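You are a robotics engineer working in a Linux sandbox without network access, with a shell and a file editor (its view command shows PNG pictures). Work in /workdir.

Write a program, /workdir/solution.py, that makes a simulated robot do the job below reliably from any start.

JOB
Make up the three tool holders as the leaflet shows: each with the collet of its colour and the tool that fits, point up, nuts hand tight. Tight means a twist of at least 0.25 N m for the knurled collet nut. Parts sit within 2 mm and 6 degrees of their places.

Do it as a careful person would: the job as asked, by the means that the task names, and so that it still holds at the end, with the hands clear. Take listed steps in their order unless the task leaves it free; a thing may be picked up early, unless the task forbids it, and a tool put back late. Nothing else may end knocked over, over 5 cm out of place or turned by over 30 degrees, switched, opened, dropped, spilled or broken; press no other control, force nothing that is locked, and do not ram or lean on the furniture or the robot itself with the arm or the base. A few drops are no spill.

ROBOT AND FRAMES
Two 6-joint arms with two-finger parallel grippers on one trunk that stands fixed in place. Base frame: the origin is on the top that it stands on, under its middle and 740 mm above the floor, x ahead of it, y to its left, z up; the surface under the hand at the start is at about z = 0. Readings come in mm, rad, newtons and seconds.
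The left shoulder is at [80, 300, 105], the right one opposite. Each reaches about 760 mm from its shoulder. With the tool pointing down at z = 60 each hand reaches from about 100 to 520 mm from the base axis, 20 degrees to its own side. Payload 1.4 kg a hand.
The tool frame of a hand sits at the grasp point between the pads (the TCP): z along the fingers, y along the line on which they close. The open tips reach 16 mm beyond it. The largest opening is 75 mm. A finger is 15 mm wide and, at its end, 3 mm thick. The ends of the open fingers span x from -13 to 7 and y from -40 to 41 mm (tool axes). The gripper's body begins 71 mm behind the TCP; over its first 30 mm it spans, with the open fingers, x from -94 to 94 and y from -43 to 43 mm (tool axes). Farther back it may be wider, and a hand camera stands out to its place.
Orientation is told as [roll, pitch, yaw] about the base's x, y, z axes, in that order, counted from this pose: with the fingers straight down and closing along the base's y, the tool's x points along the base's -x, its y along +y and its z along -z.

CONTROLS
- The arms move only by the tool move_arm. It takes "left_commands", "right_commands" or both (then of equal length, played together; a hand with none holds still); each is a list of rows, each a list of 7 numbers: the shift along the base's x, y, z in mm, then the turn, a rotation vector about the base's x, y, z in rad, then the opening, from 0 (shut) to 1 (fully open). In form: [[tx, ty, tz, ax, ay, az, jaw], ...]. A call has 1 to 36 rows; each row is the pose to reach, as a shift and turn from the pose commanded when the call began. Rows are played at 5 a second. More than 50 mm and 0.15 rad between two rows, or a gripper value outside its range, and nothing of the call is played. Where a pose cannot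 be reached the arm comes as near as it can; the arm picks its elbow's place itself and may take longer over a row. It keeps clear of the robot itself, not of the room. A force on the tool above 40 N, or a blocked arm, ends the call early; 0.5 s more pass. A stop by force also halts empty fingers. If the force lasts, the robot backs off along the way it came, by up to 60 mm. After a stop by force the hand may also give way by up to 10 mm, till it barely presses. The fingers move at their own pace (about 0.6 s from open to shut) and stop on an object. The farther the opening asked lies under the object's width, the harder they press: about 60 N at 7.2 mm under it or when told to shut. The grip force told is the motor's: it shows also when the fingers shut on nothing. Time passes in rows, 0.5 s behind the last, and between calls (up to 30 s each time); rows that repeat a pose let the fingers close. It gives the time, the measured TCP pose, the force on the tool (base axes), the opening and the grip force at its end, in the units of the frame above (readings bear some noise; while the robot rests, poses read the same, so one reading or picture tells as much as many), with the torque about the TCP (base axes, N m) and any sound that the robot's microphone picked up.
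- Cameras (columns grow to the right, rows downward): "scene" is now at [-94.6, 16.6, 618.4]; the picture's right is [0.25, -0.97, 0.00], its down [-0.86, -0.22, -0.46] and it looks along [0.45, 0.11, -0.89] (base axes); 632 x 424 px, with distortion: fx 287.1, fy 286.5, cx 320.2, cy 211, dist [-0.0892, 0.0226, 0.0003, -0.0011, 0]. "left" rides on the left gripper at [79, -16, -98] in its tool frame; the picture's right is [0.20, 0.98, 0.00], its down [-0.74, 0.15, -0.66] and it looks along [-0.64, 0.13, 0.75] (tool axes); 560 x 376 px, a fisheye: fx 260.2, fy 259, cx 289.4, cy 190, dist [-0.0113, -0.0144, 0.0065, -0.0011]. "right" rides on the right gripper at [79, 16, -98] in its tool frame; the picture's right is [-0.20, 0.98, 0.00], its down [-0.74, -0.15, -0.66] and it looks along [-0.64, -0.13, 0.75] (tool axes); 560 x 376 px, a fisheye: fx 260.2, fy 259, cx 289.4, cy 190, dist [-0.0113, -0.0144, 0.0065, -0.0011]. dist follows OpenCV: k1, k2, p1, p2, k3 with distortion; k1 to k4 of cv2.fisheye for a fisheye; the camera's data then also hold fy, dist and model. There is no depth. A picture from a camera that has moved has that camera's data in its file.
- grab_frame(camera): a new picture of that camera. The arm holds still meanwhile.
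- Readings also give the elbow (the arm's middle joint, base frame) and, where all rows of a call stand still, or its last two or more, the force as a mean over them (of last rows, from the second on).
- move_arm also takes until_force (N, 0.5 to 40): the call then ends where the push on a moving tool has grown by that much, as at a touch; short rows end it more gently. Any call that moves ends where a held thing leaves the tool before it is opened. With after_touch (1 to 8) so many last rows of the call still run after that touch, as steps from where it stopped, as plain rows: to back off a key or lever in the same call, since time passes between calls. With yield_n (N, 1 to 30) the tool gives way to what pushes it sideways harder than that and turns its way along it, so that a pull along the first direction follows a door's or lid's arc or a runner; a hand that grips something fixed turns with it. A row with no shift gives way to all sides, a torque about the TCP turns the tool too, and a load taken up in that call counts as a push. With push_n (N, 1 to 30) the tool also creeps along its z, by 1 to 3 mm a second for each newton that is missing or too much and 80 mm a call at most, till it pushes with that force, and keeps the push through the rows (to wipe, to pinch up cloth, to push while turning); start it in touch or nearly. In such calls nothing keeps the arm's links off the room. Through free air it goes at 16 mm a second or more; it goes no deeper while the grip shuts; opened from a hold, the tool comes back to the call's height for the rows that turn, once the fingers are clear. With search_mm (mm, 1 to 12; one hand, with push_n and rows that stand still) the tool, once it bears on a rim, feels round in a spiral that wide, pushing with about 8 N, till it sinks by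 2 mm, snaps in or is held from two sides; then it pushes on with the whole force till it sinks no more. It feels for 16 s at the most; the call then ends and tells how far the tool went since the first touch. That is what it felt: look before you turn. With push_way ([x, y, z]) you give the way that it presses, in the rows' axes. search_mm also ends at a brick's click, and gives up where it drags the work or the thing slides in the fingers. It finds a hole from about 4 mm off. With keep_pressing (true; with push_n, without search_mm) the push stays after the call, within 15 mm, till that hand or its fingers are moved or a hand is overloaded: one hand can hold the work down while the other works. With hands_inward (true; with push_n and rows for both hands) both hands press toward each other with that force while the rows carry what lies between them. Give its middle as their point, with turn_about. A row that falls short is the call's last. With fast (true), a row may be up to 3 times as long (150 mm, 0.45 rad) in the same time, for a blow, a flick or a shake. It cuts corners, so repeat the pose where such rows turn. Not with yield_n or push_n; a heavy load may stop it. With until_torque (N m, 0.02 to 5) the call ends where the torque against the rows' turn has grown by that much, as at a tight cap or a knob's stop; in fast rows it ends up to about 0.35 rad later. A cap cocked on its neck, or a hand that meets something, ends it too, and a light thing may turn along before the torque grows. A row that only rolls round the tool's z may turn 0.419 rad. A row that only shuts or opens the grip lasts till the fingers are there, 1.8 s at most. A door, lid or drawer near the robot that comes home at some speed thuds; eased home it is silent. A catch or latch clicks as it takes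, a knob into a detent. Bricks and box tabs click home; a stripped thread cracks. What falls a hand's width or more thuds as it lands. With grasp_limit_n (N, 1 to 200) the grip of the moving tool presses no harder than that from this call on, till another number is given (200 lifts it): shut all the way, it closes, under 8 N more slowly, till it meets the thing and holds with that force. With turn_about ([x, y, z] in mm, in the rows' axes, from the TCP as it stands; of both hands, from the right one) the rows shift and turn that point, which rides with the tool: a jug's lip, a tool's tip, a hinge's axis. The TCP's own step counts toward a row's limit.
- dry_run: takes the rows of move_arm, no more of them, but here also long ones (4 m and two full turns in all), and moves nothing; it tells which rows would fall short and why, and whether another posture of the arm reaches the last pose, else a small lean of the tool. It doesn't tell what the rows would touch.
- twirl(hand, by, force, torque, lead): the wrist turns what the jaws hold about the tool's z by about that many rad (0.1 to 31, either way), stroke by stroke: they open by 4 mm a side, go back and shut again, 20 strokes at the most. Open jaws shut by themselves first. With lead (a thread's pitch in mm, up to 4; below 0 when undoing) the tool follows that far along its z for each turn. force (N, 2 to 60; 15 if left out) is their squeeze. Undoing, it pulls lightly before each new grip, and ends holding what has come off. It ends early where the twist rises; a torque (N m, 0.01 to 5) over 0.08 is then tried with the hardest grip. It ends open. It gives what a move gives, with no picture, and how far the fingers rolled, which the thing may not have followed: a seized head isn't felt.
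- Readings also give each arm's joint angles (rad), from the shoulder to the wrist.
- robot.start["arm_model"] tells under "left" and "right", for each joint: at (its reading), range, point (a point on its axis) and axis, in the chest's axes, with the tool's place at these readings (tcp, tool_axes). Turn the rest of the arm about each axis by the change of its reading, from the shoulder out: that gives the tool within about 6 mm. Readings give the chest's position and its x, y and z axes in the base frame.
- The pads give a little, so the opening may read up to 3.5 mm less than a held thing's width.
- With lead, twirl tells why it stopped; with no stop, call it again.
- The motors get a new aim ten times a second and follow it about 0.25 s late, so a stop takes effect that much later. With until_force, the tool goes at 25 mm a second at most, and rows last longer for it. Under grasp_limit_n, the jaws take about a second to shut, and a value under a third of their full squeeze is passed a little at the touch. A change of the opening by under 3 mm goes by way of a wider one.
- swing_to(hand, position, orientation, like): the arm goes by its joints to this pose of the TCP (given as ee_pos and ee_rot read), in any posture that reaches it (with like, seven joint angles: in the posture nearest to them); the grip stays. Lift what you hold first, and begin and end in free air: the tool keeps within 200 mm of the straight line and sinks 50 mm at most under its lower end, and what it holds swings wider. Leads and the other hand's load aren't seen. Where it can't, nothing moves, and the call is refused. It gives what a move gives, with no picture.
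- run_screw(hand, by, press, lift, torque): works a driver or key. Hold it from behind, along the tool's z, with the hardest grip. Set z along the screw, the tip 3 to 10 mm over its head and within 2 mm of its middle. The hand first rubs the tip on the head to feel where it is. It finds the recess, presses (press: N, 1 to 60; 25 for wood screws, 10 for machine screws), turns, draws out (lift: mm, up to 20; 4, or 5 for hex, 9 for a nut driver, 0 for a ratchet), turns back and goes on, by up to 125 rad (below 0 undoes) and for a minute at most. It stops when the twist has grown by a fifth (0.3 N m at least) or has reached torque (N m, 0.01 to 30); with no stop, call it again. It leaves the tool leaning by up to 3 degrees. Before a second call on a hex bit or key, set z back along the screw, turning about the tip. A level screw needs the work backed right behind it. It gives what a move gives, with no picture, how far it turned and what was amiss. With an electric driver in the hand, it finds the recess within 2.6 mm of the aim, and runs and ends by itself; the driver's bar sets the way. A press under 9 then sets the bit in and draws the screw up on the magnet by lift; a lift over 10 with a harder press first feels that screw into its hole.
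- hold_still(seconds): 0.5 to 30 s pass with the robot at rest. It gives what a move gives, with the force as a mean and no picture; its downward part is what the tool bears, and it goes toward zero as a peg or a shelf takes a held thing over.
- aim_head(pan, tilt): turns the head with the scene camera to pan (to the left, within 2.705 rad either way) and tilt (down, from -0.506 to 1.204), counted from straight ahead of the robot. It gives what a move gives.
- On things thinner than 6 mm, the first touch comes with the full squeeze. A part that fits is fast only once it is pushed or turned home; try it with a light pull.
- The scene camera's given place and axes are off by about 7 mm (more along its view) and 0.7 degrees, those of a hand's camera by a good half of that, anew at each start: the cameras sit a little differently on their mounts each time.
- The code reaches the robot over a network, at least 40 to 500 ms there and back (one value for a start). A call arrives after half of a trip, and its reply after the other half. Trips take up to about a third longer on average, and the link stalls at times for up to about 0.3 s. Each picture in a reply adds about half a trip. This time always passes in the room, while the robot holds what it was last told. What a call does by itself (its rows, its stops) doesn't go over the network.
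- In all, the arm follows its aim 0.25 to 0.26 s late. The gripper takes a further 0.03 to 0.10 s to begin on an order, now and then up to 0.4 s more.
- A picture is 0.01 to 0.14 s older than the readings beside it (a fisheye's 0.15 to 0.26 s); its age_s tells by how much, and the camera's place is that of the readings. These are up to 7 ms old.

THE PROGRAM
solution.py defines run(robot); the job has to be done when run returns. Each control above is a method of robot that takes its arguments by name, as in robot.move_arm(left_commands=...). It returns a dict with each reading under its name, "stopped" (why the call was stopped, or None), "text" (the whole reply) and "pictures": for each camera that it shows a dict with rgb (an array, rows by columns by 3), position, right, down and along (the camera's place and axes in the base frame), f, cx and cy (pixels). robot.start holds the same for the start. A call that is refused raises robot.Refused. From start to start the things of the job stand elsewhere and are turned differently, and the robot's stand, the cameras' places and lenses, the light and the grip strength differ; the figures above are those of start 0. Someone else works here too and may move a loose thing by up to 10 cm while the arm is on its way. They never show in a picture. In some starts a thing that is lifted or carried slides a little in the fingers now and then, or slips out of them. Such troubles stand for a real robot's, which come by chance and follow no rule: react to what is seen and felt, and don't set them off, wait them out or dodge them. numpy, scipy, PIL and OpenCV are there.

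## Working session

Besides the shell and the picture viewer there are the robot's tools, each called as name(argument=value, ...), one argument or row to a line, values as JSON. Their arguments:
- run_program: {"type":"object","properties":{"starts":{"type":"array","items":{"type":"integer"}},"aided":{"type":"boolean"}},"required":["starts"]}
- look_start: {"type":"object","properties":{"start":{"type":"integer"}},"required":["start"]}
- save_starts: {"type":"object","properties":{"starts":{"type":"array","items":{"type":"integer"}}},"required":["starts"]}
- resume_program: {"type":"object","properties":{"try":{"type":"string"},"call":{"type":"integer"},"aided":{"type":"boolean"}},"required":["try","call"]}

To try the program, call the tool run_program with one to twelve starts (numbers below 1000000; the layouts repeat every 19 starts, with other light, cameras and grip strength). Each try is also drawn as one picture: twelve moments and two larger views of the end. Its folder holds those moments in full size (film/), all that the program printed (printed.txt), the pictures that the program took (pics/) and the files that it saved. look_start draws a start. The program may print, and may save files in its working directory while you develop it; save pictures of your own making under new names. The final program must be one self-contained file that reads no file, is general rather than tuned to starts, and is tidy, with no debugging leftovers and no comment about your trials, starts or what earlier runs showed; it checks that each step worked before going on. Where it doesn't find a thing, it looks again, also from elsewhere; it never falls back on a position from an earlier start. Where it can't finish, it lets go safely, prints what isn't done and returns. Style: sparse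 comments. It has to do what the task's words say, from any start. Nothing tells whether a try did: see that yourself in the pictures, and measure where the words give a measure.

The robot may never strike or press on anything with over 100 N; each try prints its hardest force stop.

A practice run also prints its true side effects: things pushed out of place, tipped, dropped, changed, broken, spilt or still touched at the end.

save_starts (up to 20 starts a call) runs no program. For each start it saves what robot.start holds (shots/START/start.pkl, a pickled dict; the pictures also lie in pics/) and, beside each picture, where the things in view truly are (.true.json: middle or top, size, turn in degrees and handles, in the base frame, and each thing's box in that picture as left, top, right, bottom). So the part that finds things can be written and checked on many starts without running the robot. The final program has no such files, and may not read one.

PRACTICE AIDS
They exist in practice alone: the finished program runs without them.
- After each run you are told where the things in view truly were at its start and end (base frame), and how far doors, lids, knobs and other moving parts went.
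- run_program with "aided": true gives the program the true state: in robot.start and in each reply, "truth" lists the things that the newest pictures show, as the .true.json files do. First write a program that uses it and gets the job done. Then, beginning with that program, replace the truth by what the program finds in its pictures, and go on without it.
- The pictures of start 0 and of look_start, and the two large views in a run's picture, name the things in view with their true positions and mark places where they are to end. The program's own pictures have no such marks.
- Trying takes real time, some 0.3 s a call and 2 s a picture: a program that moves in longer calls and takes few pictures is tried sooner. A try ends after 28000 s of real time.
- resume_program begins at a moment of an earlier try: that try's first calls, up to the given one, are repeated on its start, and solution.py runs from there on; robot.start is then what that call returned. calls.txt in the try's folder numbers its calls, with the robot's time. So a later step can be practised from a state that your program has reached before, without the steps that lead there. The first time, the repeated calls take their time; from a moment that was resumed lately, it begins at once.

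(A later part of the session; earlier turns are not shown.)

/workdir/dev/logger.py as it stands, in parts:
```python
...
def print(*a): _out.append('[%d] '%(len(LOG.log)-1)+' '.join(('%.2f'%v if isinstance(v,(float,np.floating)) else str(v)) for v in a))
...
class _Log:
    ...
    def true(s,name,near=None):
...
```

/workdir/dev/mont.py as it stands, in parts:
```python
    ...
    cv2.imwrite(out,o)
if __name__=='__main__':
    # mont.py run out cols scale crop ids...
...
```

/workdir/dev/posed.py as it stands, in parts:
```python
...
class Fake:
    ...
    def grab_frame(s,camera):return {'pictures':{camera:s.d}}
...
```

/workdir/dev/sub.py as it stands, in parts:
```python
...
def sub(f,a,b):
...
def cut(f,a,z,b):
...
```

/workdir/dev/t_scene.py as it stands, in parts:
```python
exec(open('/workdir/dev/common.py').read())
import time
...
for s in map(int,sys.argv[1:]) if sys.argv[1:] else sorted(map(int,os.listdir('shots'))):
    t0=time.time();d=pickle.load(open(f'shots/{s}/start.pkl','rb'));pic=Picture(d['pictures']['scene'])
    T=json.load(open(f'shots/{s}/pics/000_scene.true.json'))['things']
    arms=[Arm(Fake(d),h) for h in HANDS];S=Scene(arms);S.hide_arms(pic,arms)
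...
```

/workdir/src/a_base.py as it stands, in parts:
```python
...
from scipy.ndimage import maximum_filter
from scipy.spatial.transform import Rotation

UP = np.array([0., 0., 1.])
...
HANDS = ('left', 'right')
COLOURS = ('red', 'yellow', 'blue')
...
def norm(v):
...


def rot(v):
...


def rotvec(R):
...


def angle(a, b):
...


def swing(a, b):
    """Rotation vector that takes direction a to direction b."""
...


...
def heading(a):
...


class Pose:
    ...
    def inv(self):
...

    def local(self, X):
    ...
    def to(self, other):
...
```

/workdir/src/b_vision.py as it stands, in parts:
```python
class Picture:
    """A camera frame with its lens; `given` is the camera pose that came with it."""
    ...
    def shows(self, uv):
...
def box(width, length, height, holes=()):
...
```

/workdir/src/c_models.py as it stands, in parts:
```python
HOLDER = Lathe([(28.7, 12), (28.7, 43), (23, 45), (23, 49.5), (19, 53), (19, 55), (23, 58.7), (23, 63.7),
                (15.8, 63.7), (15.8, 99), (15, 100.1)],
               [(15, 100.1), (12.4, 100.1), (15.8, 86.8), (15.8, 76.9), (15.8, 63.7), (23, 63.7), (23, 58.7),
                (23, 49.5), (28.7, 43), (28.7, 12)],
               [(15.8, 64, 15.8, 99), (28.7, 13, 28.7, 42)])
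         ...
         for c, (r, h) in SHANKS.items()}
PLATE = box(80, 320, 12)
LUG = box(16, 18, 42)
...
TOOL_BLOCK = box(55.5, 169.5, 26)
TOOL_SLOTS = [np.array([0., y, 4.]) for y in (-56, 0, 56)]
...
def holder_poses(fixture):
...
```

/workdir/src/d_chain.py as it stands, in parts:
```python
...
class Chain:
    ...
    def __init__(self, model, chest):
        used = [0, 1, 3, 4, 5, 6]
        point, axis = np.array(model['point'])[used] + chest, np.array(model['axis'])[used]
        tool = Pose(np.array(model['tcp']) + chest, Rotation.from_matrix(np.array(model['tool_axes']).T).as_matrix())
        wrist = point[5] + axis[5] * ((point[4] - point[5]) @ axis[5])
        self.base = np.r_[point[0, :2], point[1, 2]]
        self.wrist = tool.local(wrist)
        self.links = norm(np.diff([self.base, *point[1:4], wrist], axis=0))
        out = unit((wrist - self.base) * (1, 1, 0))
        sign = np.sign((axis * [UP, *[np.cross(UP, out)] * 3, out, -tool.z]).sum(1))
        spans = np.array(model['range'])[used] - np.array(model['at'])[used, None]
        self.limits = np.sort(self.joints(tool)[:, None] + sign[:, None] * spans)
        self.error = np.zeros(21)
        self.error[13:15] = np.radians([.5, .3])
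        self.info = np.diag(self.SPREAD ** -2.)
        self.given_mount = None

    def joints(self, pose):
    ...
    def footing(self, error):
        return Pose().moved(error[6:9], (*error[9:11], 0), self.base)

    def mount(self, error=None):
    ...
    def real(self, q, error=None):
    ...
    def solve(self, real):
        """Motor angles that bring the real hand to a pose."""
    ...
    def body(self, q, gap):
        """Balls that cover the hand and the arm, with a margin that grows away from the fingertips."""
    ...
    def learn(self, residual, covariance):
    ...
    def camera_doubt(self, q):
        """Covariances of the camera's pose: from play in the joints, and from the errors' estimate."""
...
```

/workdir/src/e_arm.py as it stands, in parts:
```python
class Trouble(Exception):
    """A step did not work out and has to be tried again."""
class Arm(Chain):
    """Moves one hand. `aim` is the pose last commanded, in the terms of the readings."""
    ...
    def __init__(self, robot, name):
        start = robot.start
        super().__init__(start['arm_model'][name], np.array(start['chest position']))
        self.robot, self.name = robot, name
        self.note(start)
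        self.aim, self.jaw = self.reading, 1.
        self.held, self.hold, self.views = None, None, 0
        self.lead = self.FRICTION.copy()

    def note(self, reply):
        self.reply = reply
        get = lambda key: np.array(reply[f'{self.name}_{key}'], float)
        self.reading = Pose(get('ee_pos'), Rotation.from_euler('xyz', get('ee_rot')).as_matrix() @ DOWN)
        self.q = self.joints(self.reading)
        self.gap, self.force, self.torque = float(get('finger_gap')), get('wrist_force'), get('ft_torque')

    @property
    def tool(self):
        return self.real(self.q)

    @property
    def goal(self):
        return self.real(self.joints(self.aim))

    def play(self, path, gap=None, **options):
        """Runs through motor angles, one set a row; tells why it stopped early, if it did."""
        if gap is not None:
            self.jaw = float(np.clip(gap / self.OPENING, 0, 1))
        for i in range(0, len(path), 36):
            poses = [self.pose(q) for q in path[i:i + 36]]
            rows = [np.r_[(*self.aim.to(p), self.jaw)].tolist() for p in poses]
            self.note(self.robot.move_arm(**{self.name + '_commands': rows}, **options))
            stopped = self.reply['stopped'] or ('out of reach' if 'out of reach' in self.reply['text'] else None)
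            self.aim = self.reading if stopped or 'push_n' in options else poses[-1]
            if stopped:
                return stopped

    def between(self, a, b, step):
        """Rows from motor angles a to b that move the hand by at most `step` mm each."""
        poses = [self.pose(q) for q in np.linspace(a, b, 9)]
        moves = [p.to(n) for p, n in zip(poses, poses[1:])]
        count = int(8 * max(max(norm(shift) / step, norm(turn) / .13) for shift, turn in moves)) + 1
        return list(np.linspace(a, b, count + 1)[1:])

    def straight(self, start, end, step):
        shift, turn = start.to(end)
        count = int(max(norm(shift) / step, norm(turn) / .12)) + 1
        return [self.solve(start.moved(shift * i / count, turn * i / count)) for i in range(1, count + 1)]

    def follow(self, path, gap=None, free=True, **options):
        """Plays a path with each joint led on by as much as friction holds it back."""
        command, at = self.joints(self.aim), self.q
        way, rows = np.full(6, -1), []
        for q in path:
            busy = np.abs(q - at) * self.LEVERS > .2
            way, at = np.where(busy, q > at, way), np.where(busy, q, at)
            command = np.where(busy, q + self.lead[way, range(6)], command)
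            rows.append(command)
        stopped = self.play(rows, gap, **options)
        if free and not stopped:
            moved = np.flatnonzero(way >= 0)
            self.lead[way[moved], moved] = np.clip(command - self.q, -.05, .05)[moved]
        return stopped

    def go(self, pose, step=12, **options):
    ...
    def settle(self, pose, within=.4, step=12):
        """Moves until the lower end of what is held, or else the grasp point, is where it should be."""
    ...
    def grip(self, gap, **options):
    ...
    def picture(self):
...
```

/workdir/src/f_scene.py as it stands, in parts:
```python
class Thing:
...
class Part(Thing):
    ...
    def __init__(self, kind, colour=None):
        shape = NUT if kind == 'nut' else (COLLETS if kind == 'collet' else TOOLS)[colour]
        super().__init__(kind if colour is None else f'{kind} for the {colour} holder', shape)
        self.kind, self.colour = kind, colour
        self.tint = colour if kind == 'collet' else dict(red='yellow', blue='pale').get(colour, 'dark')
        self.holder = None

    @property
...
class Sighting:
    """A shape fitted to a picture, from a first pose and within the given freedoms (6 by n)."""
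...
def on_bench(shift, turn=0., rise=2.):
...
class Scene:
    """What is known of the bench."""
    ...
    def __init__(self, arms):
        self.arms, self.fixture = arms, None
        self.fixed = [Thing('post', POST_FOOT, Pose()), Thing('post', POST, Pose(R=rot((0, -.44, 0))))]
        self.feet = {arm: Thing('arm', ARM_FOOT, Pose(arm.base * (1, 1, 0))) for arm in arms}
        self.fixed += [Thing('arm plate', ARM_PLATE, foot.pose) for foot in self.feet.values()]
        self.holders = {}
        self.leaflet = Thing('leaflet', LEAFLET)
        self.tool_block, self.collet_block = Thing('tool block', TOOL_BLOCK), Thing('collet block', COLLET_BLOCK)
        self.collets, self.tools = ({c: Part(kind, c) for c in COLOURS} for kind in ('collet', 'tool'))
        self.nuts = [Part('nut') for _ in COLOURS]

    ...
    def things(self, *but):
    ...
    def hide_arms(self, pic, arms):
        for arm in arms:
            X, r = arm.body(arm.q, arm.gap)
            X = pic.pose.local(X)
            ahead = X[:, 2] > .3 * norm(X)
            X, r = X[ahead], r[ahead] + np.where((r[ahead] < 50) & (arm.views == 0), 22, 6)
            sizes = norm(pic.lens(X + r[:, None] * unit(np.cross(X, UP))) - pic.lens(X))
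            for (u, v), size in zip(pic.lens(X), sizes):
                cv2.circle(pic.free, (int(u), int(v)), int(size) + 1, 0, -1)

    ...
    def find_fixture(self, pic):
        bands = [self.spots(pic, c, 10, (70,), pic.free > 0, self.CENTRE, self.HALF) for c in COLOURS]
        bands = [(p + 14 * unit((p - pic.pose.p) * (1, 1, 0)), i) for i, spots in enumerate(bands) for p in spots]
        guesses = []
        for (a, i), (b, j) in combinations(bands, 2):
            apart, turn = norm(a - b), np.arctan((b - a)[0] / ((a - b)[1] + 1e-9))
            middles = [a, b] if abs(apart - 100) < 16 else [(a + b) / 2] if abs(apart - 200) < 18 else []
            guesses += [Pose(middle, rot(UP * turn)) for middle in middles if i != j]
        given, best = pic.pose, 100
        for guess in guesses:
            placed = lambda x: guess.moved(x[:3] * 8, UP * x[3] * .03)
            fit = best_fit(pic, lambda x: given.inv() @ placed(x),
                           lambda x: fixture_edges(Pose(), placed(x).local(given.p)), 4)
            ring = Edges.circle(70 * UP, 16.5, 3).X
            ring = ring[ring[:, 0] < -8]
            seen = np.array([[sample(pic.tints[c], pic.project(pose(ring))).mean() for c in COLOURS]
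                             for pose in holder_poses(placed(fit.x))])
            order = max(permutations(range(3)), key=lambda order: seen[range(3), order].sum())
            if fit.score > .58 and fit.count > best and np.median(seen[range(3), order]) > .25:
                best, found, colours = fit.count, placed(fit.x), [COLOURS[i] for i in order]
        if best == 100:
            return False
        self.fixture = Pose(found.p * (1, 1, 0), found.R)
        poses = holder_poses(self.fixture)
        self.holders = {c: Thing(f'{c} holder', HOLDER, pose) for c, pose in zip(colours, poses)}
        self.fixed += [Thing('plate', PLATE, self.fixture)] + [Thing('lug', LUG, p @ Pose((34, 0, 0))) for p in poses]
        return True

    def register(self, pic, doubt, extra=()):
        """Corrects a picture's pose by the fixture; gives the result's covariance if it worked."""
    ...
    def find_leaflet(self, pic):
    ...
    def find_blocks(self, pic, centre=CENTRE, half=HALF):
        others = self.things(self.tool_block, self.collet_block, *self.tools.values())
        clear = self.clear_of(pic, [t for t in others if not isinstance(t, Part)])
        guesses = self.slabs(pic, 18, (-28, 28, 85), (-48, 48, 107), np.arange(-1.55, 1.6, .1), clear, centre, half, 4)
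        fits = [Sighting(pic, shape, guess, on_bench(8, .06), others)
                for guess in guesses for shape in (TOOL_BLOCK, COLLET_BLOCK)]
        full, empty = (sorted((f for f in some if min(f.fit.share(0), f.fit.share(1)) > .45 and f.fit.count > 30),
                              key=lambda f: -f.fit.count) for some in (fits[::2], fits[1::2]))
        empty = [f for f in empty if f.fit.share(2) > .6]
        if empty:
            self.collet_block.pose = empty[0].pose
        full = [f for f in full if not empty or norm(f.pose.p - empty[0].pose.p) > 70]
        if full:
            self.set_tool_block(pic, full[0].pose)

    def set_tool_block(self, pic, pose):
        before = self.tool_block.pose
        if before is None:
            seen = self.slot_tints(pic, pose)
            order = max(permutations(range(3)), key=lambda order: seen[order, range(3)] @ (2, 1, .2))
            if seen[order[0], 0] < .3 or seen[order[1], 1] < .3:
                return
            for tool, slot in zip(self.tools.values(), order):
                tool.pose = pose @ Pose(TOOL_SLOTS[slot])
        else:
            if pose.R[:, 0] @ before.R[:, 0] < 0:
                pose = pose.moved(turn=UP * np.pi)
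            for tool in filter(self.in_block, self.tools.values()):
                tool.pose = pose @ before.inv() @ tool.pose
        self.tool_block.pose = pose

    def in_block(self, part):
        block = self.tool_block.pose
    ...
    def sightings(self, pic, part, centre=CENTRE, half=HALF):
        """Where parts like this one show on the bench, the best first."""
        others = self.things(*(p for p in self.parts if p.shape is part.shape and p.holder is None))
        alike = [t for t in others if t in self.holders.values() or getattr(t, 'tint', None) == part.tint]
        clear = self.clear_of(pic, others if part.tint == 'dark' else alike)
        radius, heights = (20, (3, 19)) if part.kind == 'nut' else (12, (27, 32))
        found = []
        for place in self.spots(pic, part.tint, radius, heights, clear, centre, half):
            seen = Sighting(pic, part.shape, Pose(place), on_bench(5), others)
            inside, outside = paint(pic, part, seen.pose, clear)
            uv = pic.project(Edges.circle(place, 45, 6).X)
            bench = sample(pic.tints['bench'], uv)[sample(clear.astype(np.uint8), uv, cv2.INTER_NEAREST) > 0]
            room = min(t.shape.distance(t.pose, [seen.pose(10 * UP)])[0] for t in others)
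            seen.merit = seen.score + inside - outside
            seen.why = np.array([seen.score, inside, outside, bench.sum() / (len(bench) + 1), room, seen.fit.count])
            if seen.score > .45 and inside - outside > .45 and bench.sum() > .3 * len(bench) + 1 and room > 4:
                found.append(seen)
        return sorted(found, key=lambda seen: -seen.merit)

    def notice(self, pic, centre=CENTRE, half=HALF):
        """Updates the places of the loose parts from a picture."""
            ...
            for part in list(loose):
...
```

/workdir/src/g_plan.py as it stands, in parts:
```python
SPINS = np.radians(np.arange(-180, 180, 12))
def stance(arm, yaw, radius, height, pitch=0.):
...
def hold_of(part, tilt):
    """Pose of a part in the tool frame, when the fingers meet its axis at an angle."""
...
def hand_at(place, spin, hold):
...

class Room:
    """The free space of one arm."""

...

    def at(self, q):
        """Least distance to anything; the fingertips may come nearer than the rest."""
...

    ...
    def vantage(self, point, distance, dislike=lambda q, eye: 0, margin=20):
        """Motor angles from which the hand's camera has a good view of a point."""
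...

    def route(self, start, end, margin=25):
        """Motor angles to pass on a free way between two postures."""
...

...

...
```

View /workdir/v/m.png

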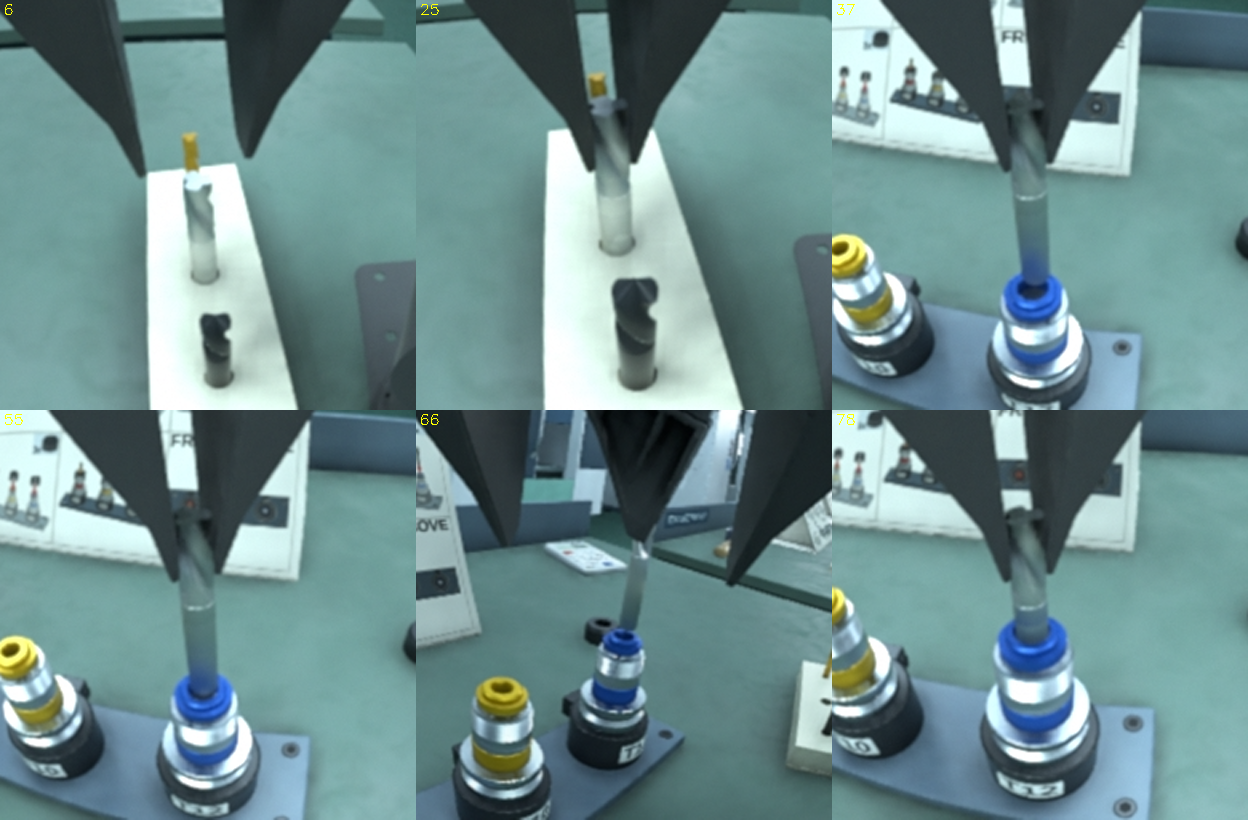

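```bash
cd /workdir && cat > /tmp/e.py <<'E'
exec(open('/workdir/dev/sub.py').read())
sub('d_chain.py',"        self.given_mount = None\n","        self.given_mount, self.trim = None, Pose()\n")
sub('d_chain.py',"return Pose().moved(error[6:9], (*error[9:11], 0), self.base)","return self.trim @ Pose().moved(error[6:9], (*error[9:11], 0), self.base)")
sub('e_arm.py',"self.held, self.hold, self.views = None, None, 0","self.held, self.hold, self.views = None, None, []")
sub('f_scene.py',"(arm.views == 0)","(not arm.views)")
cut('e_arm.py',"    @property\n    def goal","    def between",'''    @property
    def load(self):
        return self.tool @ self.hold

    def play(self, path, gap=None, **options):
        """Runs through motor angles, one set a row; tells whether the torque asked for ended it."""
        if gap is not None:
            self.jaw = float(np.clip(gap / self.OPENING, 0, 1))
        for i in range(0, len(path), 36):
            poses = [self.pose(q) for q in path[i:i + 36]]
            rows = [np.r_[(*self.aim.to(p), self.jaw)].tolist() for p in poses]
            try:
                self.note(self.robot.move_arm(**{self.name + '_commands': rows}, **options))
            except self.robot.Refused as refusal:
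                raise Trouble(f'a move was refused: {refusal}')
            stopped = self.reply['stopped'] or ('out of reach' if 'out of reach' in self.reply['text'] else None)
            self.aim = self.reading if stopped else poses[-1]
            if self.held:
                self.held.pose = self.load
                if self.gap < self.held.shape.radius:
                    self.held.lose()
                    self.held = None
                    raise Trouble('it slipped out of the fingers')
            if stopped and 'torque' in stopped and 'until_torque' in options:
                return True
            if stopped:
                raise Trouble(stopped)
        return False

''')
sub('f_scene.py',"        self.holder = None\n","        self.holder = self.last = None\n\n    def lose(self):\n        self.last, self.pose, self.holder = self.pose or self.last, None, None\n")
cut('f_scene.py',"    def notice(self",None,'''    def loose(self, parts):
        return [p for p in parts if p.holder is None and all(p is not arm.held for arm in self.arms)]

    def notice(self, pic, centre=CENTRE, half=HALF):
        """Updates the places of the loose things from a picture, and gives the parts that it shows."""
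        shown = list(filter(self.in_block, self.tools.values())) if self.find_blocks(pic, centre, half) else []
        for group in [*([c] for c in self.collets.values()), self.nuts]:
            loose = self.loose(group)
            found = self.sightings(pic, loose[0], centre, half)[:len(loose)] if loose else []
            apart = np.array([[150 if p.pose is None else norm(s.pose.p - p.pose.p) for s in found] for p in loose])
            for i, j in zip(*linear_sum_assignment(np.sqrt(apart))) if found else ():
                if apart[i, j] <= 150 or len(loose) == len(found):
                    loose[i].pose = found[j].pose
                    shown.append(loose[i])
        return shown


''')
sub('a_base.py',"from scipy.spatial","from scipy.optimize import linear_sum_assignment\nfrom scipy.spatial")
sub('f_scene.py',"        if full:\n            self.set_tool_block(pic, full[0].pose)\n","        return bool(full) and self.set_tool_block(pic, full[0].pose)\n")
sub('f_scene.py',"< .3:\n                return\n","< .3:\n                return False\n")
sub('f_scene.py',"        self.tool_block.pose = pose\n","        self.tool_block.pose = pose\n        return True\n")
sub('f_scene.py',"        return sorted(found, key=lambda seen: -seen.merit)\n","""        found.sort(key=lambda seen: -seen.merit)
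        return [s for i, s in enumerate(found) if all(norm(s.pose.p - t.pose.p) > 30 for t in found[:i])]
""")
cut('g_plan.py',"class Room:","    def at(self",'''def backed(pose, by=45):
    return pose.moved(-by * pose.z)


class Room:
    """The free space of one arm, while the other one is at rest."""

    def __init__(self, scene, arm, gap, skip=()):
        self.arm, self.gap = arm, gap
        self.things = scene.things(scene.feet[arm], arm.held, *skip)
        self.centres = np.array([t.pose(UP * t.shape.height / 2) for t in self.things])
        self.sizes = np.array([np.hypot(t.shape.radius, t.shape.height / 2) for t in self.things])
        other, = (a for a in scene.arms if a is not arm)
        self.other = other.body(other.rest, other.gap)
        self.load = np.zeros((0, 4))

''')
sub('e_arm.py',"        self.lead = self.FRICTION.copy()\n","        self.lead, self.rest = self.FRICTION.copy(), self.q\n")
cut('g_plan.py',"    def route(self",None,'''    def route(self, start, end, margin):
        """Motor angles along a free way between two postures; a load is kept upright if it can be."""
        arm = self.arm

        def upright(q):
            pose = arm.real(q)
            return arm.solve(pose.moved(turn=swing((pose @ arm.hold).z, UP)))

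        manners = [(np.copy, margin, 300), (np.copy, margin / 2, 600)]
        if arm.held:
            shape = arm.held.shape
            heights = np.linspace(min(shape.radius, 11), shape.height - min(shape.radius, 11), 6)
            self.load = np.c_[arm.hold(heights[:, None] * UP), np.full(6, 1.1 * shape.radius)]
            if max(angle((arm.real(q) @ arm.hold).z, UP) for q in (start, end)) < .12:
                manners.insert(0, (upright, .8 * margin, 200))
        for manner in manners:
            if path := self.connect(start, end, *manner):
                return path
        raise Trouble('there is no free way for the arm')

    def connect(self, start, end, posture, margin, tries):
        arm, ends = self.arm, [(q, self.at(q) - 2) for q in (start, end)]
        span = lambda a, b: norm((b - a) * arm.LEVERS)
        steps = lambda a, b: np.linspace(a, b, int(span(a, b) / 18) + 2)[1:]
        slack = min(.02, arm.slack(start) - .01)

        def allowed(q):
            return arm.slack(q) > slack and self.at(q) > min(margin, *(room + .12 * span(q, e) for e, room in ends))

        free = lambda a, b: all(allowed(posture(q)) for q in [*steps(a, b)[::-4], *steps(a, b)])
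        chance, high = np.random.default_rng(0), stance(arm, 0, 250, 260, .75)
        trees, whole = ([[start]], [[end]]), [start, end] if free(start, end) else None
        for i in range(tries):
            if whole:
                return [posture(q) for a, b in zip(whole, whole[1:]) for q in steps(a, b)][:-1] + [end]
            mine, theirs = trees[i % 2], trees[1 - i % 2]
            path = mine[0 if i < 12 else chance.integers(len(mine))]
            q = path[-1] + (high - path[-1]) * (0, 1, 1, 1, 1, 1) * ((i // 2 + 1) / 6 if i < 12 else chance.random())
            q = posture(q + chance.normal(size=6) * (.3, .25, .3, .3, .2, .6) * (i >= 12) * chance.random())
            if free(path[-1], q):
                mine.append(path + [q])
                for back in sorted(theirs, key=lambda back: span(back[-1], q))[:3]:
                    if not whole and free(q, back[-1]):
                        whole = (mine[-1] + back[::-1])[::-1 if i % 2 else 1]


''')
cut('e_arm.py',"    def between(self","    def straight",'''    def paced(self, path, step):
        """Rows through the given motor angles, each of which moves the hand by about `step` mm at most."""
        path = np.array([self.joints(self.aim), *path])
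        poses = [self.pose(q) for q in path]
        moves = [a.to(b) for a, b in zip(poses, poses[1:])]
        time = np.cumsum([0] + [max(norm(shift) / step, norm(turn) / .12, 1e-6) for shift, turn in moves])
        rows = np.linspace(0, time[-1], int(time[-1]) + 2)[1:]
        return list(np.array([np.interp(rows, time, joint) for joint in path.T]).T)

''')
sub('e_arm.py',"        stopped = self.play(rows, gap, **options)","        stopped = self.play(self.paced(rows[:1], 35) + rows[1:], gap, **options)")
sub('e_arm.py',"norm(turn) / .12)) + 1","norm(turn) / .1)) + 1")
sub('c_models.py',"PLATE = box(80","""# Heights of a part's lower end: where it meets the opening that takes it, and where it comes to rest.
MOUTHS = dict(collet=100., tool=111., nut=100.)
SEATS = dict(collet=77., tool=77., nut=95.)
NUT_HOME, THREAD_PITCH = 89., 1.5
PLATE = box(80""")
E
python3 /tmp/e.py
cat > src/h_rig.py <<'E'
def unlike(postures):
    return lambda q, eye: sum(3 * np.exp(-norm((q - p) * (1.5, 1, 1, 1, 1.5, 1)) ** 2) for p in postures)


class Rig:
    """The robot at its bench: looks, and moves one arm at a time through free space."""

    HEAD_DOUBT = np.diag([5, 5, 10, .009, .009, .009]) ** 2

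    def __init__(self, robot):
        self.robot = robot
        self.arms = [Arm(robot, name) for name in HANDS]
        self.scene = Scene(self.arms)

    def other(self, arm):
        return self.arms[arm is self.arms[0]]

    def look(self, arm):
        """Takes a picture by hand; where it shows the fixture, the arm learns where it really is."""
        trim, arm.trim = arm.trim, Pose()
        pic = arm.picture()
        self.scene.hide_arms(pic, [self.other(arm)])
        play, doubt = arm.camera_doubt(arm.q)
        covariance = self.scene.register(pic, play + doubt)
        if covariance is None:
            arm.trim, pic.pose = trim, trim @ pic.pose
        else:
            arm.learn(lambda error: np.r_[pic.pose.to(arm.real(arm.q, error) @ arm.mount(error))], play + covariance)
            arm.trim = pic.pose @ (arm.tool @ arm.mount()).inv()
            arm.views.append(arm.q)
        pic.anchored = covariance is not None
        return pic

    def glance(self, data=None):
        """Brings the scene up to date from the head's camera."""
        scene, pic = self.scene, Picture(data or self.robot.grab_frame(camera='scene')['pictures']['scene'])
        scene.hide_arms(pic, self.arms)
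        if scene.fixture or scene.find_fixture(pic):
            scene.register(pic, self.HEAD_DOUBT)
            scene.find_leaflet(pic)
            scene.notice(pic)
        return pic

    def travel(self, arm, q, gap=None):
        self.park(self.other(arm))
        self.drive(arm, q, gap)

    def drive(self, arm, q, gap=None):
        room = Room(self.scene, arm, max(gap or 0, arm.gap))
        path = room.route(arm.joints(arm.aim), q, 25 if arm.views else 45)
        arm.trim, arm.lead = Pose(), arm.FRICTION.copy()
        arm.play(arm.paced(path, 28 if arm.held else 38) + [q], gap)

    def park(self, arm):
        if norm(arm.rest - arm.q) > .15:
            self.drive(arm, arm.rest)

    def view(self, arm, point, distance, shun=()):
        room = Room(self.scene, arm, arm.OPENING)
        self.travel(arm, room.vantage(point, distance, unlike(shun), 25 if arm.views else 45), arm.OPENING)
        return self.look(arm)

    def calibrate(self, arm):
        scene = self.scene
        nearest = min((h.pose.p for h in scene.holders.values()), key=lambda p: norm(p - arm.base))
        tried = []
        while len(arm.views) < 4:
            if len(tried) == 9:
                raise Trouble(f'the {arm.name} camera does not find the fixture')
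            pic = self.view(arm, (nearest + scene.fixture.p) / 2 + 50 * UP, 220, tried)
            tried.append(arm.q)
            if pic.anchored:
                scene.notice(pic)

    def survey(self):
        scene = self.scene
        self.glance(self.robot.start['pictures']['scene'])
        for pan, tilt in ((0, 1.), (-.4, .9), (.4, .9), (0, 1.2)):
            if not (scene.fixture and scene.leaflet.pose):
                self.robot.aim_head(pan=pan, tilt=tilt)
                self.glance()
        if not scene.fixture:
            raise Trouble('the holders are not to be seen')
        self.robot.aim_head(pan=0, tilt=1.05)
        for arm in self.arms:
            self.calibrate(arm)
            arm.rest = stance(arm, 1.5 * np.sign(arm.base[1]), 230, 230, .55)
            self.park(arm)
        self.glance()

    def search(self, part):
        """Looks for a part from one place after another, beginning where it was last."""
        scene = self.scene
        places = [arm.base * (1, 1, 0) + r * heading(a * np.sign(arm.base[1])) for r, a in
                  ((160, .7), (330, .7), (240, 1.7), (300, -.2), (230, -1.1), (450, -.5), (480, .2))
                  for arm in self.arms[::-1]]
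        if part.last:
            places = sorted([part.last.p * (1, 1, 0)] + places, key=lambda p: norm(p - part.last.p))
        for place in places:
            arm = min(self.arms, key=lambda arm: norm(arm.base - place))
            try:
                scene.notice(self.view(arm, place + 15 * UP, 230))
            except Trouble:
                continue
            if part.pose is None:
                self.glance()
            if part.pose:
                return
        raise Trouble('it is nowhere to be seen')


E
cat > src/i_job.py <<'E'
class Job(Rig):
    TILTS = (.2, .35, 0, .5, .65, .8)
    TWIST = .6

    def __init__(self, robot):
        super().__init__(robot)
        self.tight, self.troubles = set(), {}

    def stack(self, colour):
        return [self.scene.holders[colour], *(p for p in self.scene.parts if p.holder == colour)]

    def on(self, colour, kind):
        return next((p for p in self.stack(colour)[1:] if p.kind == kind), None)

    def over(self, colour, height):
        return Pose(self.scene.holders[colour].pose.p + height * UP)

    def headroom(self, colour):
        return max(t.pose.p[2] + t.shape.height for t in self.stack(colour)) + 14

    def ways_to_pick(self, arm, part, hold):
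        """The cost and the spin of the best way to take a part with that hold."""
        room = Room(self.scene, arm, part.width + 20, [part])
        grasps = [hand_at(part.pose, spin, hold) for spin in SPINS]
        return min((room.cost([g.moved(38 * UP), backed(g), backed(g, 22), g]), s) for g, s in zip(grasps, SPINS))

    def ways_to_put(self, arm, part, hold, colour):
        room = Room(self.scene, arm, part.width + 12, [part, *self.stack(colour)])
        rise = (self.headroom(colour) - SEATS[part.kind]) * UP
        grasps = [hand_at(self.over(colour, SEATS[part.kind]), spin, hold) for spin in SPINS]
        return min((room.cost([g.moved(rise), g.moved(rise / 2), g]), s) for g, s in zip(grasps, SPINS))

    def plan(self, part, colour):
        """The cost, arm, hold and spin of the best pick from which the part can go onto a holder."""
        best = np.inf, None, None, None
        for tilt, arm in product(self.TILTS, self.arms):
            hold, cost = hold_of(part, tilt), 2 * (tilt - .15) ** 2
            if cost < best[0]:
                cost += self.ways_to_put(arm, part, hold, colour)[0]
            if cost < best[0]:
                more, spin = self.ways_to_pick(arm, part, hold)
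                if cost + more < best[0]:
                    best = cost + more, arm, hold, spin
        return best

    def measure(self, pic, part, shift, rise):
        """Fits a part that rests somewhere near its known pose."""
        scene = self.scene
        if scene.in_block(part):
            block = Sighting(pic, TOOL_BLOCK, scene.tool_block.pose, on_bench(3, .03), scene.things(scene.tool_block))
            if block.score > .4:
                scene.set_tool_block(pic, block.pose)
                shift, rise = .7, .1
        seen = Sighting(pic, part.shape, part.pose, on_bench(shift, rise=rise), scene.things(part))
        LOG and print('measure', part.name, seen.score, seen.pose.p - part.pose.p, LOG.off(part, seen.pose))  #D
        if seen.score < .35:
            raise Trouble('it is not where it was')
        part.pose = seen.pose

    def pick(self, part, arm, hold, spin):
        scene, expected, gap = self.scene, part.pose, part.width + 20
        grasp = lambda: hand_at(Pose(part.pose.p, expected.R), spin, hold)
        self.travel(arm, arm.solve(backed(grasp())), gap)
        if part not in scene.notice(self.look(arm), expected.p, 170):
            scene.forget(part)
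            raise Trouble('it is not where it was')
        room = Room(scene, arm, gap, [part])
        if norm(part.pose.p - expected.p) > 18 or room.cost([backed(grasp(), 22), grasp()]) == np.inf:
            raise Trouble('it stands elsewhere')
        try:
            arm.settle(backed(grasp(), 32), 1.5)
            arm.settle(backed(grasp(), 3), 1.5, 8)
            self.measure(self.look(arm), part, 3, 2)
            arm.settle(grasp(), .7)
            arm.grip(0)
            if abs(arm.gap + 1.2 - part.width) > 2.5:
                raise Trouble('the fingers did not close on it')
            self.measure(self.look(arm), part, 1.5, .5)
        except Trouble:
            arm.grip(gap)
            arm.go(backed(arm.tool))
            raise
        arm.held, arm.hold = part, arm.tool.inv() @ part.pose @ Pose(R=rot(spin * UP))
        arm.go(arm.tool.moved(38 * UP), 5, free=False)

    def regard(self, arm):
        """Looks at the fixture and at how the part sits in the fingers; tells whether it has slid."""
        part, pic = arm.held, self.look(arm)
        axes = np.kron(np.eye(2), arm.load.R)
        same, slid = (Sighting(pic, part.shape, arm.load, axes * spread, self.scene.things(part), arm.tool.p)
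                      for spread in ([.3, .3, .2, .004, .003, 0], [3, .15, 4, .002, .1, 0]))
        moved = slid.score > 1.1 * same.score + .02
        LOG and print('regard', same.score, slid.score, (arm.load.inv() @ same.pose).p, (arm.load.inv() @ slid.pose).p, np.degrees(rotvec((arm.load.inv() @ slid.pose).R))[1], 'SLID' * int(moved), LOG.off(part, (slid if moved else same).pose))  #D
        part.pose = (slid if moved else same).pose
        arm.hold = arm.tool.inv() @ part.pose
        return moved

    def put(self, arm, colour):
        part, high = arm.held, self.headroom(colour)
        mouth, seat = MOUTHS[part.kind], SEATS[part.kind]
        cost, spin = self.ways_to_put(arm, part, arm.hold, colour)
        if cost == np.inf:
            raise Trouble('the holder is out of reach with this hold')
        at = lambda height: hand_at(self.over(colour, height), spin, arm.hold)
        self.travel(arm, arm.solve(at(high)))
        self.regard(arm)
        arm.settle(at(high), 1.5)
        within = .45 if part.kind == 'tool' else .7
        entered = dict(collet=86, tool=100, nut=97)[part.kind]
        try:
            for nudge in ((0, 0), (0, 0), (1.2, 0), (-1.2, 0), (0, 1), (0, -1), (2.4, 0), (-2.4, 0)):
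                aim = lambda height: at(height).moved(rot(spin * UP) @ (*nudge, 0))
                for _ in range(4):
                    arm.settle(aim(mouth + 4), within, 6)
                    self.regard(arm)
                    if norm((arm.load.p - (aim(0) @ arm.hold).p)[:2]) < 1.6 * within:
                        break
                arm.go(aim(entered - 7), 2, free=False)
                LOG and print('sank', nudge, arm.load.p - self.over(colour, 0).p, arm.force)  #D
                self.regard(arm)
                if arm.load.p[2] < entered:
                    break
                arm.go(arm.tool.moved(UP * max(mouth + 4 - arm.load.p[2], 2)), 4, free=False)
            else:
                raise Trouble('it does not go in')
            if part.kind == 'tool':
                arm.go(aim(seat - 1), 4, free=False)
        except Trouble:
            if arm.held:
                arm.go(at(high), 6, free=False)
            raise
        self.release(arm)
        part.pose, part.holder = self.over(colour, seat), colour
        self.withdraw(arm)
        self.check(self.look(arm), part)

    def release(self, arm):
        part, arm.held = arm.held, None
        arm.play([arm.q])
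        arm.grip(part.width + 13)

    def withdraw(self, arm):
        """Draws the open hand up and back, as far as the arm allows."""
        ways = [arm.tool.moved(rise * UP - back * arm.tool.z) for rise, back in ((20, 25), (0, 40), (0, 25), (0, 10))]
        arm.go(next((w for w in ways if arm.slack(arm.solve(w)) > .03), ways[-1]), 8, free=False)

    def check(self, pic, part):
        """Measures how far a part on a holder is from where it should be."""
        seen = Sighting(pic, part.shape, part.pose, on_bench(.5, rise=3), self.scene.things(part))
        LOG and print('check', part.name, seen.score, seen.pose.p - part.pose.p, LOG.off(part, seen.pose))  #D

    def strokes(self, nut):
        """The arm, hold and first and last spin of the longest easy stroke round a nut."""
        best = 0, None
        for tilt, arm in product(self.TILTS, self.arms):
            hold, room = hold_of(nut, tilt), Room(self.scene, arm, nut.width + 14, self.stack(nut.holder))
            grasps = [hand_at(self.over(nut.holder, NUT_HOME - 3), spin, hold) for spin in SPINS]
            easy = np.array([room.cost([g, g.moved(12 * UP)]) < 1.6 for g in grasps] * 2)
            for i in np.flatnonzero(easy[1:len(SPINS) + 1] & ~easy[:len(SPINS)]):
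                span = min(np.argmin(easy[i + 1:]) - 1, 20) * (SPINS[1] - SPINS[0])
                merit, low = min(span, 2.6) * (1 - .5 * tilt), SPINS[(i + 1) % len(SPINS)]
                if merit > best[0]:
                    best = merit, (arm, hold, low + span / 2 + min(span, 2.8) / 2, low + span / 2 - min(span, 2.8) / 2)
        if best[1] is None:
            raise Trouble('there is no room to turn it')
        return best[1]

    def tighten(self, nut):
        colour, gap = nut.holder, nut.width + 14
        arm, hold, first, last = self.strokes(nut)
        LOG and print('strokes', arm.name, angle(hold.z, -UP), first, last)  #D
        at = lambda spin, sunk=0: hand_at(nut.pose.moved(-sunk * UP), spin, hold)
        spin = lambda: (first + last) / 2 + rotvec(arm.tool.R @ at((first + last) / 2).R.T)[2]
        arc = lambda a, b, sunk=0: [arm.solve(at(s, sunk)) for s in np.linspace(a, b, int(abs(b - a) / .11) + 2)]
        middle = at((first + last) / 2)
        ways = [middle.moved(rise * UP - back * middle.z) for rise, back in ((45, 30), (20, 40), (0, 45), (0, 20))]
        self.travel(arm, arm.solve(next((w for w in ways if arm.slack(arm.solve(w)) > .03), ways[-1])), gap)
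        self.check(self.look(arm), nut)
        arm.settle(middle, 1.5, 8)
        try:
            turned = 0
            while True:
                if turned > 45:
                    raise Trouble('it turns without getting tight')
                arm.follow(arc(spin(), first))
                arm.settle(at(first), 1.3)
                arm.grip(0)
                if abs(arm.gap + 1.2 - nut.width) > 3:
                    raise Trouble('the fingers did not close on it')
                stopped = arm.follow(arc(first, last, 3), free=False, until_torque=.45)
                turned += first - spin()
                LOG and print('stroke', turned, stopped, arm.force, arm.torque, (arm.tool @ hold).p - self.over(colour, 0).p)  #D
                sunk = (first - spin()) * THREAD_PITCH / (2 * np.pi)
                nut.pose = self.over(colour, max(NUT_HOME, nut.pose.p[2] - sunk))
                twist, goal = 0, spin()
                while stopped and twist < self.TWIST and goal > last - .15:
                    goal -= .03
                    arm.play(arc(goal + .03, goal, 1))
                    twist = (arm.torque + np.cross(arm.tool.p - nut.pose.p, arm.force) / 1000)[2]
                    LOG and print('  twist', twist, goal, spin(), arm.force, arm.torque)  #D
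                arm.play([arm.q] * 2, gap)
                if twist >= self.TWIST:
                    break
        finally:
            arm.grip(gap)
            arm.follow(arc(spin(), (first + last) / 2))
            self.withdraw(arm)
        nut.pose = self.over(colour, NUT_HOME)
        self.check(self.look(arm), nut)
        self.tight.add(colour)

    def fit(self, kind, colour):
        """One attempt at getting a part of that kind onto a holder."""
        scene = self.scene
        arm = next((arm for arm in self.arms if arm.held), None)
        if arm is None and not self.on(colour, kind):
            parts = scene.loose(dict(collet=[scene.collets[colour]], tool=[scene.tools[colour]], nut=scene.nuts)[kind])
            self.glance()
            if not any(part.pose for part in parts):
                self.search(parts[0])
            (cost, *plan), part = min(((self.plan(p, colour), p) for p in parts if p.pose), key=lambda o: o[0][0])
            if cost == np.inf:
                raise Trouble('it is out of reach')
            arm = plan[0]
            LOG and print('PLAN', part.name, colour, cost, arm.name, angle(plan[1].z, -UP), plan[2], part.pose.p)  #D
            self.pick(part, *plan)
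        if arm:
            self.put(arm, colour)
        if kind == 'nut':
            self.tighten(self.on(colour, kind))

    def done(self, kind, colour):
        return colour in self.tight if kind == 'nut' else self.on(colour, kind) is not None

    def work(self):
        for kind, colour in product(SEATS, COLOURS):
            for attempt in range(6):
                if self.done(kind, colour) or colour in self.troubles:
                    break
                try:
                    self.fit(kind, colour)
                except Trouble as trouble:
                    LOG and print('TROUBLE', kind, colour, trouble)  #D
                    if attempt == 5:
                        self.troubles[colour] = f'its {kind}: {trouble}'


def run(robot):
    job = Job(robot)
    job.survey()
    job.work()
    for arm in job.arms:
        job.park(arm)
    print(job.troubles)
E
cat >> dev/logger.py <<'E'
def _off(s,part,pose):
    t=s.true(part)
    if t is None or s.job is None:return ''
    if not hasattr(s.job,'F'):
        m=[t for t in s.start.get('truth') or () if 'magn' in t['name']]
        if not m:return ''
        s.job.F=np.array(m[0]['centre'])*(1,1,0)-(360,460,0)
    e=s.job.scene.fixture.local(pose(UP*part.shape.height/2))+s.job.F-t[0]
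    return 'err %s true %s tilt %s'%(e.round(1),t[0],t[1])
_Log.off=_off
def resumed(job):
    job.work()
    for arm in job.arms:job.park(arm)
_reg=Scene.register
def _reg2(s,pic,doubt):
    g=pic.pose;c=_reg(s,pic,doubt);d=g.to(pic.pose);print('look' if pic.fisheye else 'glance',pic.fit.score,int(pic.fit.count),d[0].round(1),np.degrees(d[1]).round(1));return c
Scene.register=_reg2
E
sed -i 's/^if .Job. not in globals():/LOG=None\nif 0:/' dev/common.py
cat > dev/t_plan.py <<'E'
exec(open('/workdir/dev/common.py').read())
import time
class Fake:
    def __init__(s,st):s.start=st
def setup(s):
    d=pickle.load(open(f'shots/{s}/start.pkl','rb'));T=json.load(open(f'shots/{s}/pics/000_scene.true.json'))['things']
    J=Job(Fake(d));S=J.scene;g=lambda n:[t for t in T if n in t['name']]
    P=lambda t,a=0:Pose(np.array(t['centre'])*(1,1,0),rot(UP*np.radians(t['yaw']+90)*a))
    S.fixture=Pose(P(g('magn')[0]).p-(360,460,0));poses=holder_poses(S.fixture)
    S.holders={c:Thing(c,HOLDER,p) for c,p in zip(COLOURS,poses)};S.fixed+=[Thing('plate',PLATE,S.fixture)]+[Thing('lug',LUG,p@Pose((34,0,0))) for p in poses]
    S.leaflet.pose=P(g('leaflet')[0],1)@Pose((-96,0,0));S.tool_block.pose=P(g('tool block')[0],1);S.collet_block.pose=P(g('collet block')[0],1)
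    for c,n in zip(COLOURS,('thin','drill','thick')):S.collets[c].pose=P(g(c+'-r')[0]);S.tools[c].pose=P(g(n)[0]).moved(4*UP) if g(n) else None
    for t in S.tools.values():
        if t.pose is None:t.pose=Pose([p for p in S.tool_block.pose(TOOL_SLOTS) if all(u.pose is None or norm(u.pose.p-p)>9 for u in S.tools.values())][0])
    for n,t in zip(S.nuts,g('nut')):n.pose=P(t)
    return J
if __name__=='__main__':
  for s in map(int,sys.argv[1:]) if sys.argv[1:] else range(19):
    t0=time.time();J=setup(s);S=J.scene;o=[]
    def drive(arm,q,gap=None):
        path=Room(S,arm,max(gap or 0,arm.gap)).route(arm.q,q,25 if arm.views else 45);n=len(arm.paced(path,35));arm.q=q;arm.aim=arm.pose(q);arm.gap=gap or arm.gap
        if n>32:o.append(f'<long {n}>')
    J.drive=drive
    def at(arm,pose):arm.q=arm.solve(pose);arm.aim=arm.pose(arm.q)
    try:
        for arm in J.arms:
            near=min((h.pose.p for h in S.holders.values()),key=lambda p:norm(p-arm.base))
            for k in range(4):
                J.travel(arm,Room(S,arm,75).vantage((near+S.fixture.p)/2+50*UP,220,unlike(arm.views),25 if arm.views else 45),75);arm.views.append(arm.q)
            if len(sys.argv)==2:print(np.array(arm.views))
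            arm.rest=stance(arm,1.5*np.sign(arm.base[1]),230,230,.55);J.park(arm)
        for kind,c in product(SEATS,COLOURS):
            parts=S.loose(dict(collet=[S.collets[c]],tool=[S.tools[c]],nut=S.nuts)[kind])
            (cost,arm,hold,spin),part=min(((J.plan(p,c),p) for p in parts),key=lambda o:o[0][0])
            if arm is None:o.append(kind+c+' NONE')
            else:
                g=hand_at(part.pose,spin,hold);J.travel(arm,arm.solve(backed(g)),part.width+20);at(arm,g.moved(38*UP));arm.held,arm.hold,arm.gap=part,hold,part.width
                sp=J.ways_to_put(arm,part,hold,c)[1];J.travel(arm,arm.solve(hand_at(J.over(c,J.headroom(c)),sp,hold)));arm.held=None
                o.append(f'{arm.name[0]}{angle(hold.z,-UP):.2f}:{cost:.1f}'.replace('0.','.'))
            part.pose,part.holder=J.over(c,SEATS[kind]),c
            if kind=='nut':a,h,f,l=J.strokes(part);o.append(f'[{a.name[0]}{angle(h.z,-UP):.2f} {f-l:.1f}]'.replace('0.','.'))
    except Trouble as e:o.append('TROUBLE '+str(e))
    print(s,*o,round(time.time()-t0))
E
python3 dev/t_plan.py 8; (python3 dev/t_plan.py 0 1 2 3 4 5 6 7 9 > /tmp/o1 &  python3 dev/t_plan.py 10 11 12 13 14 15 16 17 18 >/tmp/o2; wait; cat /tmp/o1 /tmp/o2)
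```

```text
[[-1.28  0.29  1.3  -0.26  0.67  1.2 ]
 [-0.96  0.53  0.79  0.05  0.02  0.12]
 [-1.2  -0.24  1.79 -0.61  0.36  0.45]
 [-1.14  0.51  0.87  0.09  0.44  1.33]]
[[ 0.62  0.19  1.26  0.12 -0.    0.64]
 [ 0.84 -0.61  2.1  -0.52 -0.39 -0.51]
 [ 0.42  0.03  1.44  0.1   0.   -1.88]
 [ 0.66  0.03  1.44  0.1  -0.    1.85]]Traceback (most recent call last):
  File "/workdir/dev/t_plan.py", line 34, in <module>
    (cost,arm,hold,spin),part=min(((J.plan(p,c),p) for p in parts),key=lambda o:o[0][0])
                              ~~~^^^^^^^^^^^^^^^^^^^^^^^^^^^^^^^^^^^^^^^^^^^^^^^^^^^^^^^
  File "/workdir/dev/t_plan.py", line 34, in <genexpr>
    (cost,arm,hold,spin),part=min(((J.plan(p,c),p) for p in parts),key=lambda o:o[0][0])
                                    ~~~~~~^^^^^
  File "src/i_job.py", line 39, in plan
    cost += self.ways_to_put(arm, part, hold, colour)[0]
            ~~~~~~~~~~~~~~~~^^^^^^^^^^^^^^^^^^^^^^^^^
  File "src/i_job.py", line 28, in ways_to_put
    room = Room(self.scene, arm, part.width + 12, [part, *self.stack(colour)])
                                 ^^^^^^^^^^
AttributeError: 'Part' object has no attribute 'width'
Traceback (most recent call last):
  File "/workdir/dev/t_plan.py", line 34, in <module>
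    (cost,arm,hold,spin),part=min(((J.plan(p,c),p) for p in parts),key=lambda o:o[0][0])
                              ~~~^^^^^^^^^^^^^^^^^^^^^^^^^^^^^^^^^^^^^^^^^^^^^^^^^^^^^^^
  File "/workdir/dev/t_plan.py", line 34, in <genexpr>
    (cost,arm,hold,spin),part=min(((J.plan(p,c),p) for p in parts),key=lambda o:o[0][0])
                                    ~~~~~~^^^^^
  File "src/i_job.py", line 39, in plan
    cost += self.ways_to_put(arm, part, hold, colour)[0]
            ~~~~~~~~~~~~~~~~^^^^^^^^^^^^^^^^^^^^^^^^^
  File "src/i_job.py", line 28, in ways_to_put
    room = Room(self.scene, arm, part.width + 12, [part, *self.stack(colour)])
                                 ^^^^^^^^^^
AttributeError: 'Part' object has no attribute 'width'
Traceback (most recent call last):
  File "/workdir/dev/t_plan.py", line 34, in <module>
    (cost,arm,hold,spin),part=min(((J.plan(p,c),p) for p in parts),key=lambda o:o[0][0])
                              ~~~^^^^^^^^^^^^^^^^^^^^^^^^^^^^^^^^^^^^^^^^^^^^^^^^^^^^^^^
  File "/workdir/dev/t_plan.py", line 34, in <genexpr>
    (cost,arm,hold,spin),part=min(((J.plan(p,c),p) for p in parts),key=lambda o:o[0][0])
                                    ~~~~~~^^^^^
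  File "src/i_job.py", line 39, in plan
    cost += self.ways_to_put(arm, part, hold, colour)[0]
            ~~~~~~~~~~~~~~~~^^^^^^^^^^^^^^^^^^^^^^^^^
  File "src/i_job.py", line 28, in ways_to_put
    room = Room(self.scene, arm, part.width + 12, [part, *self.stack(colour)])
                                 ^^^^^^^^^^
AttributeError: 'Part' object has no attribute 'width'
```

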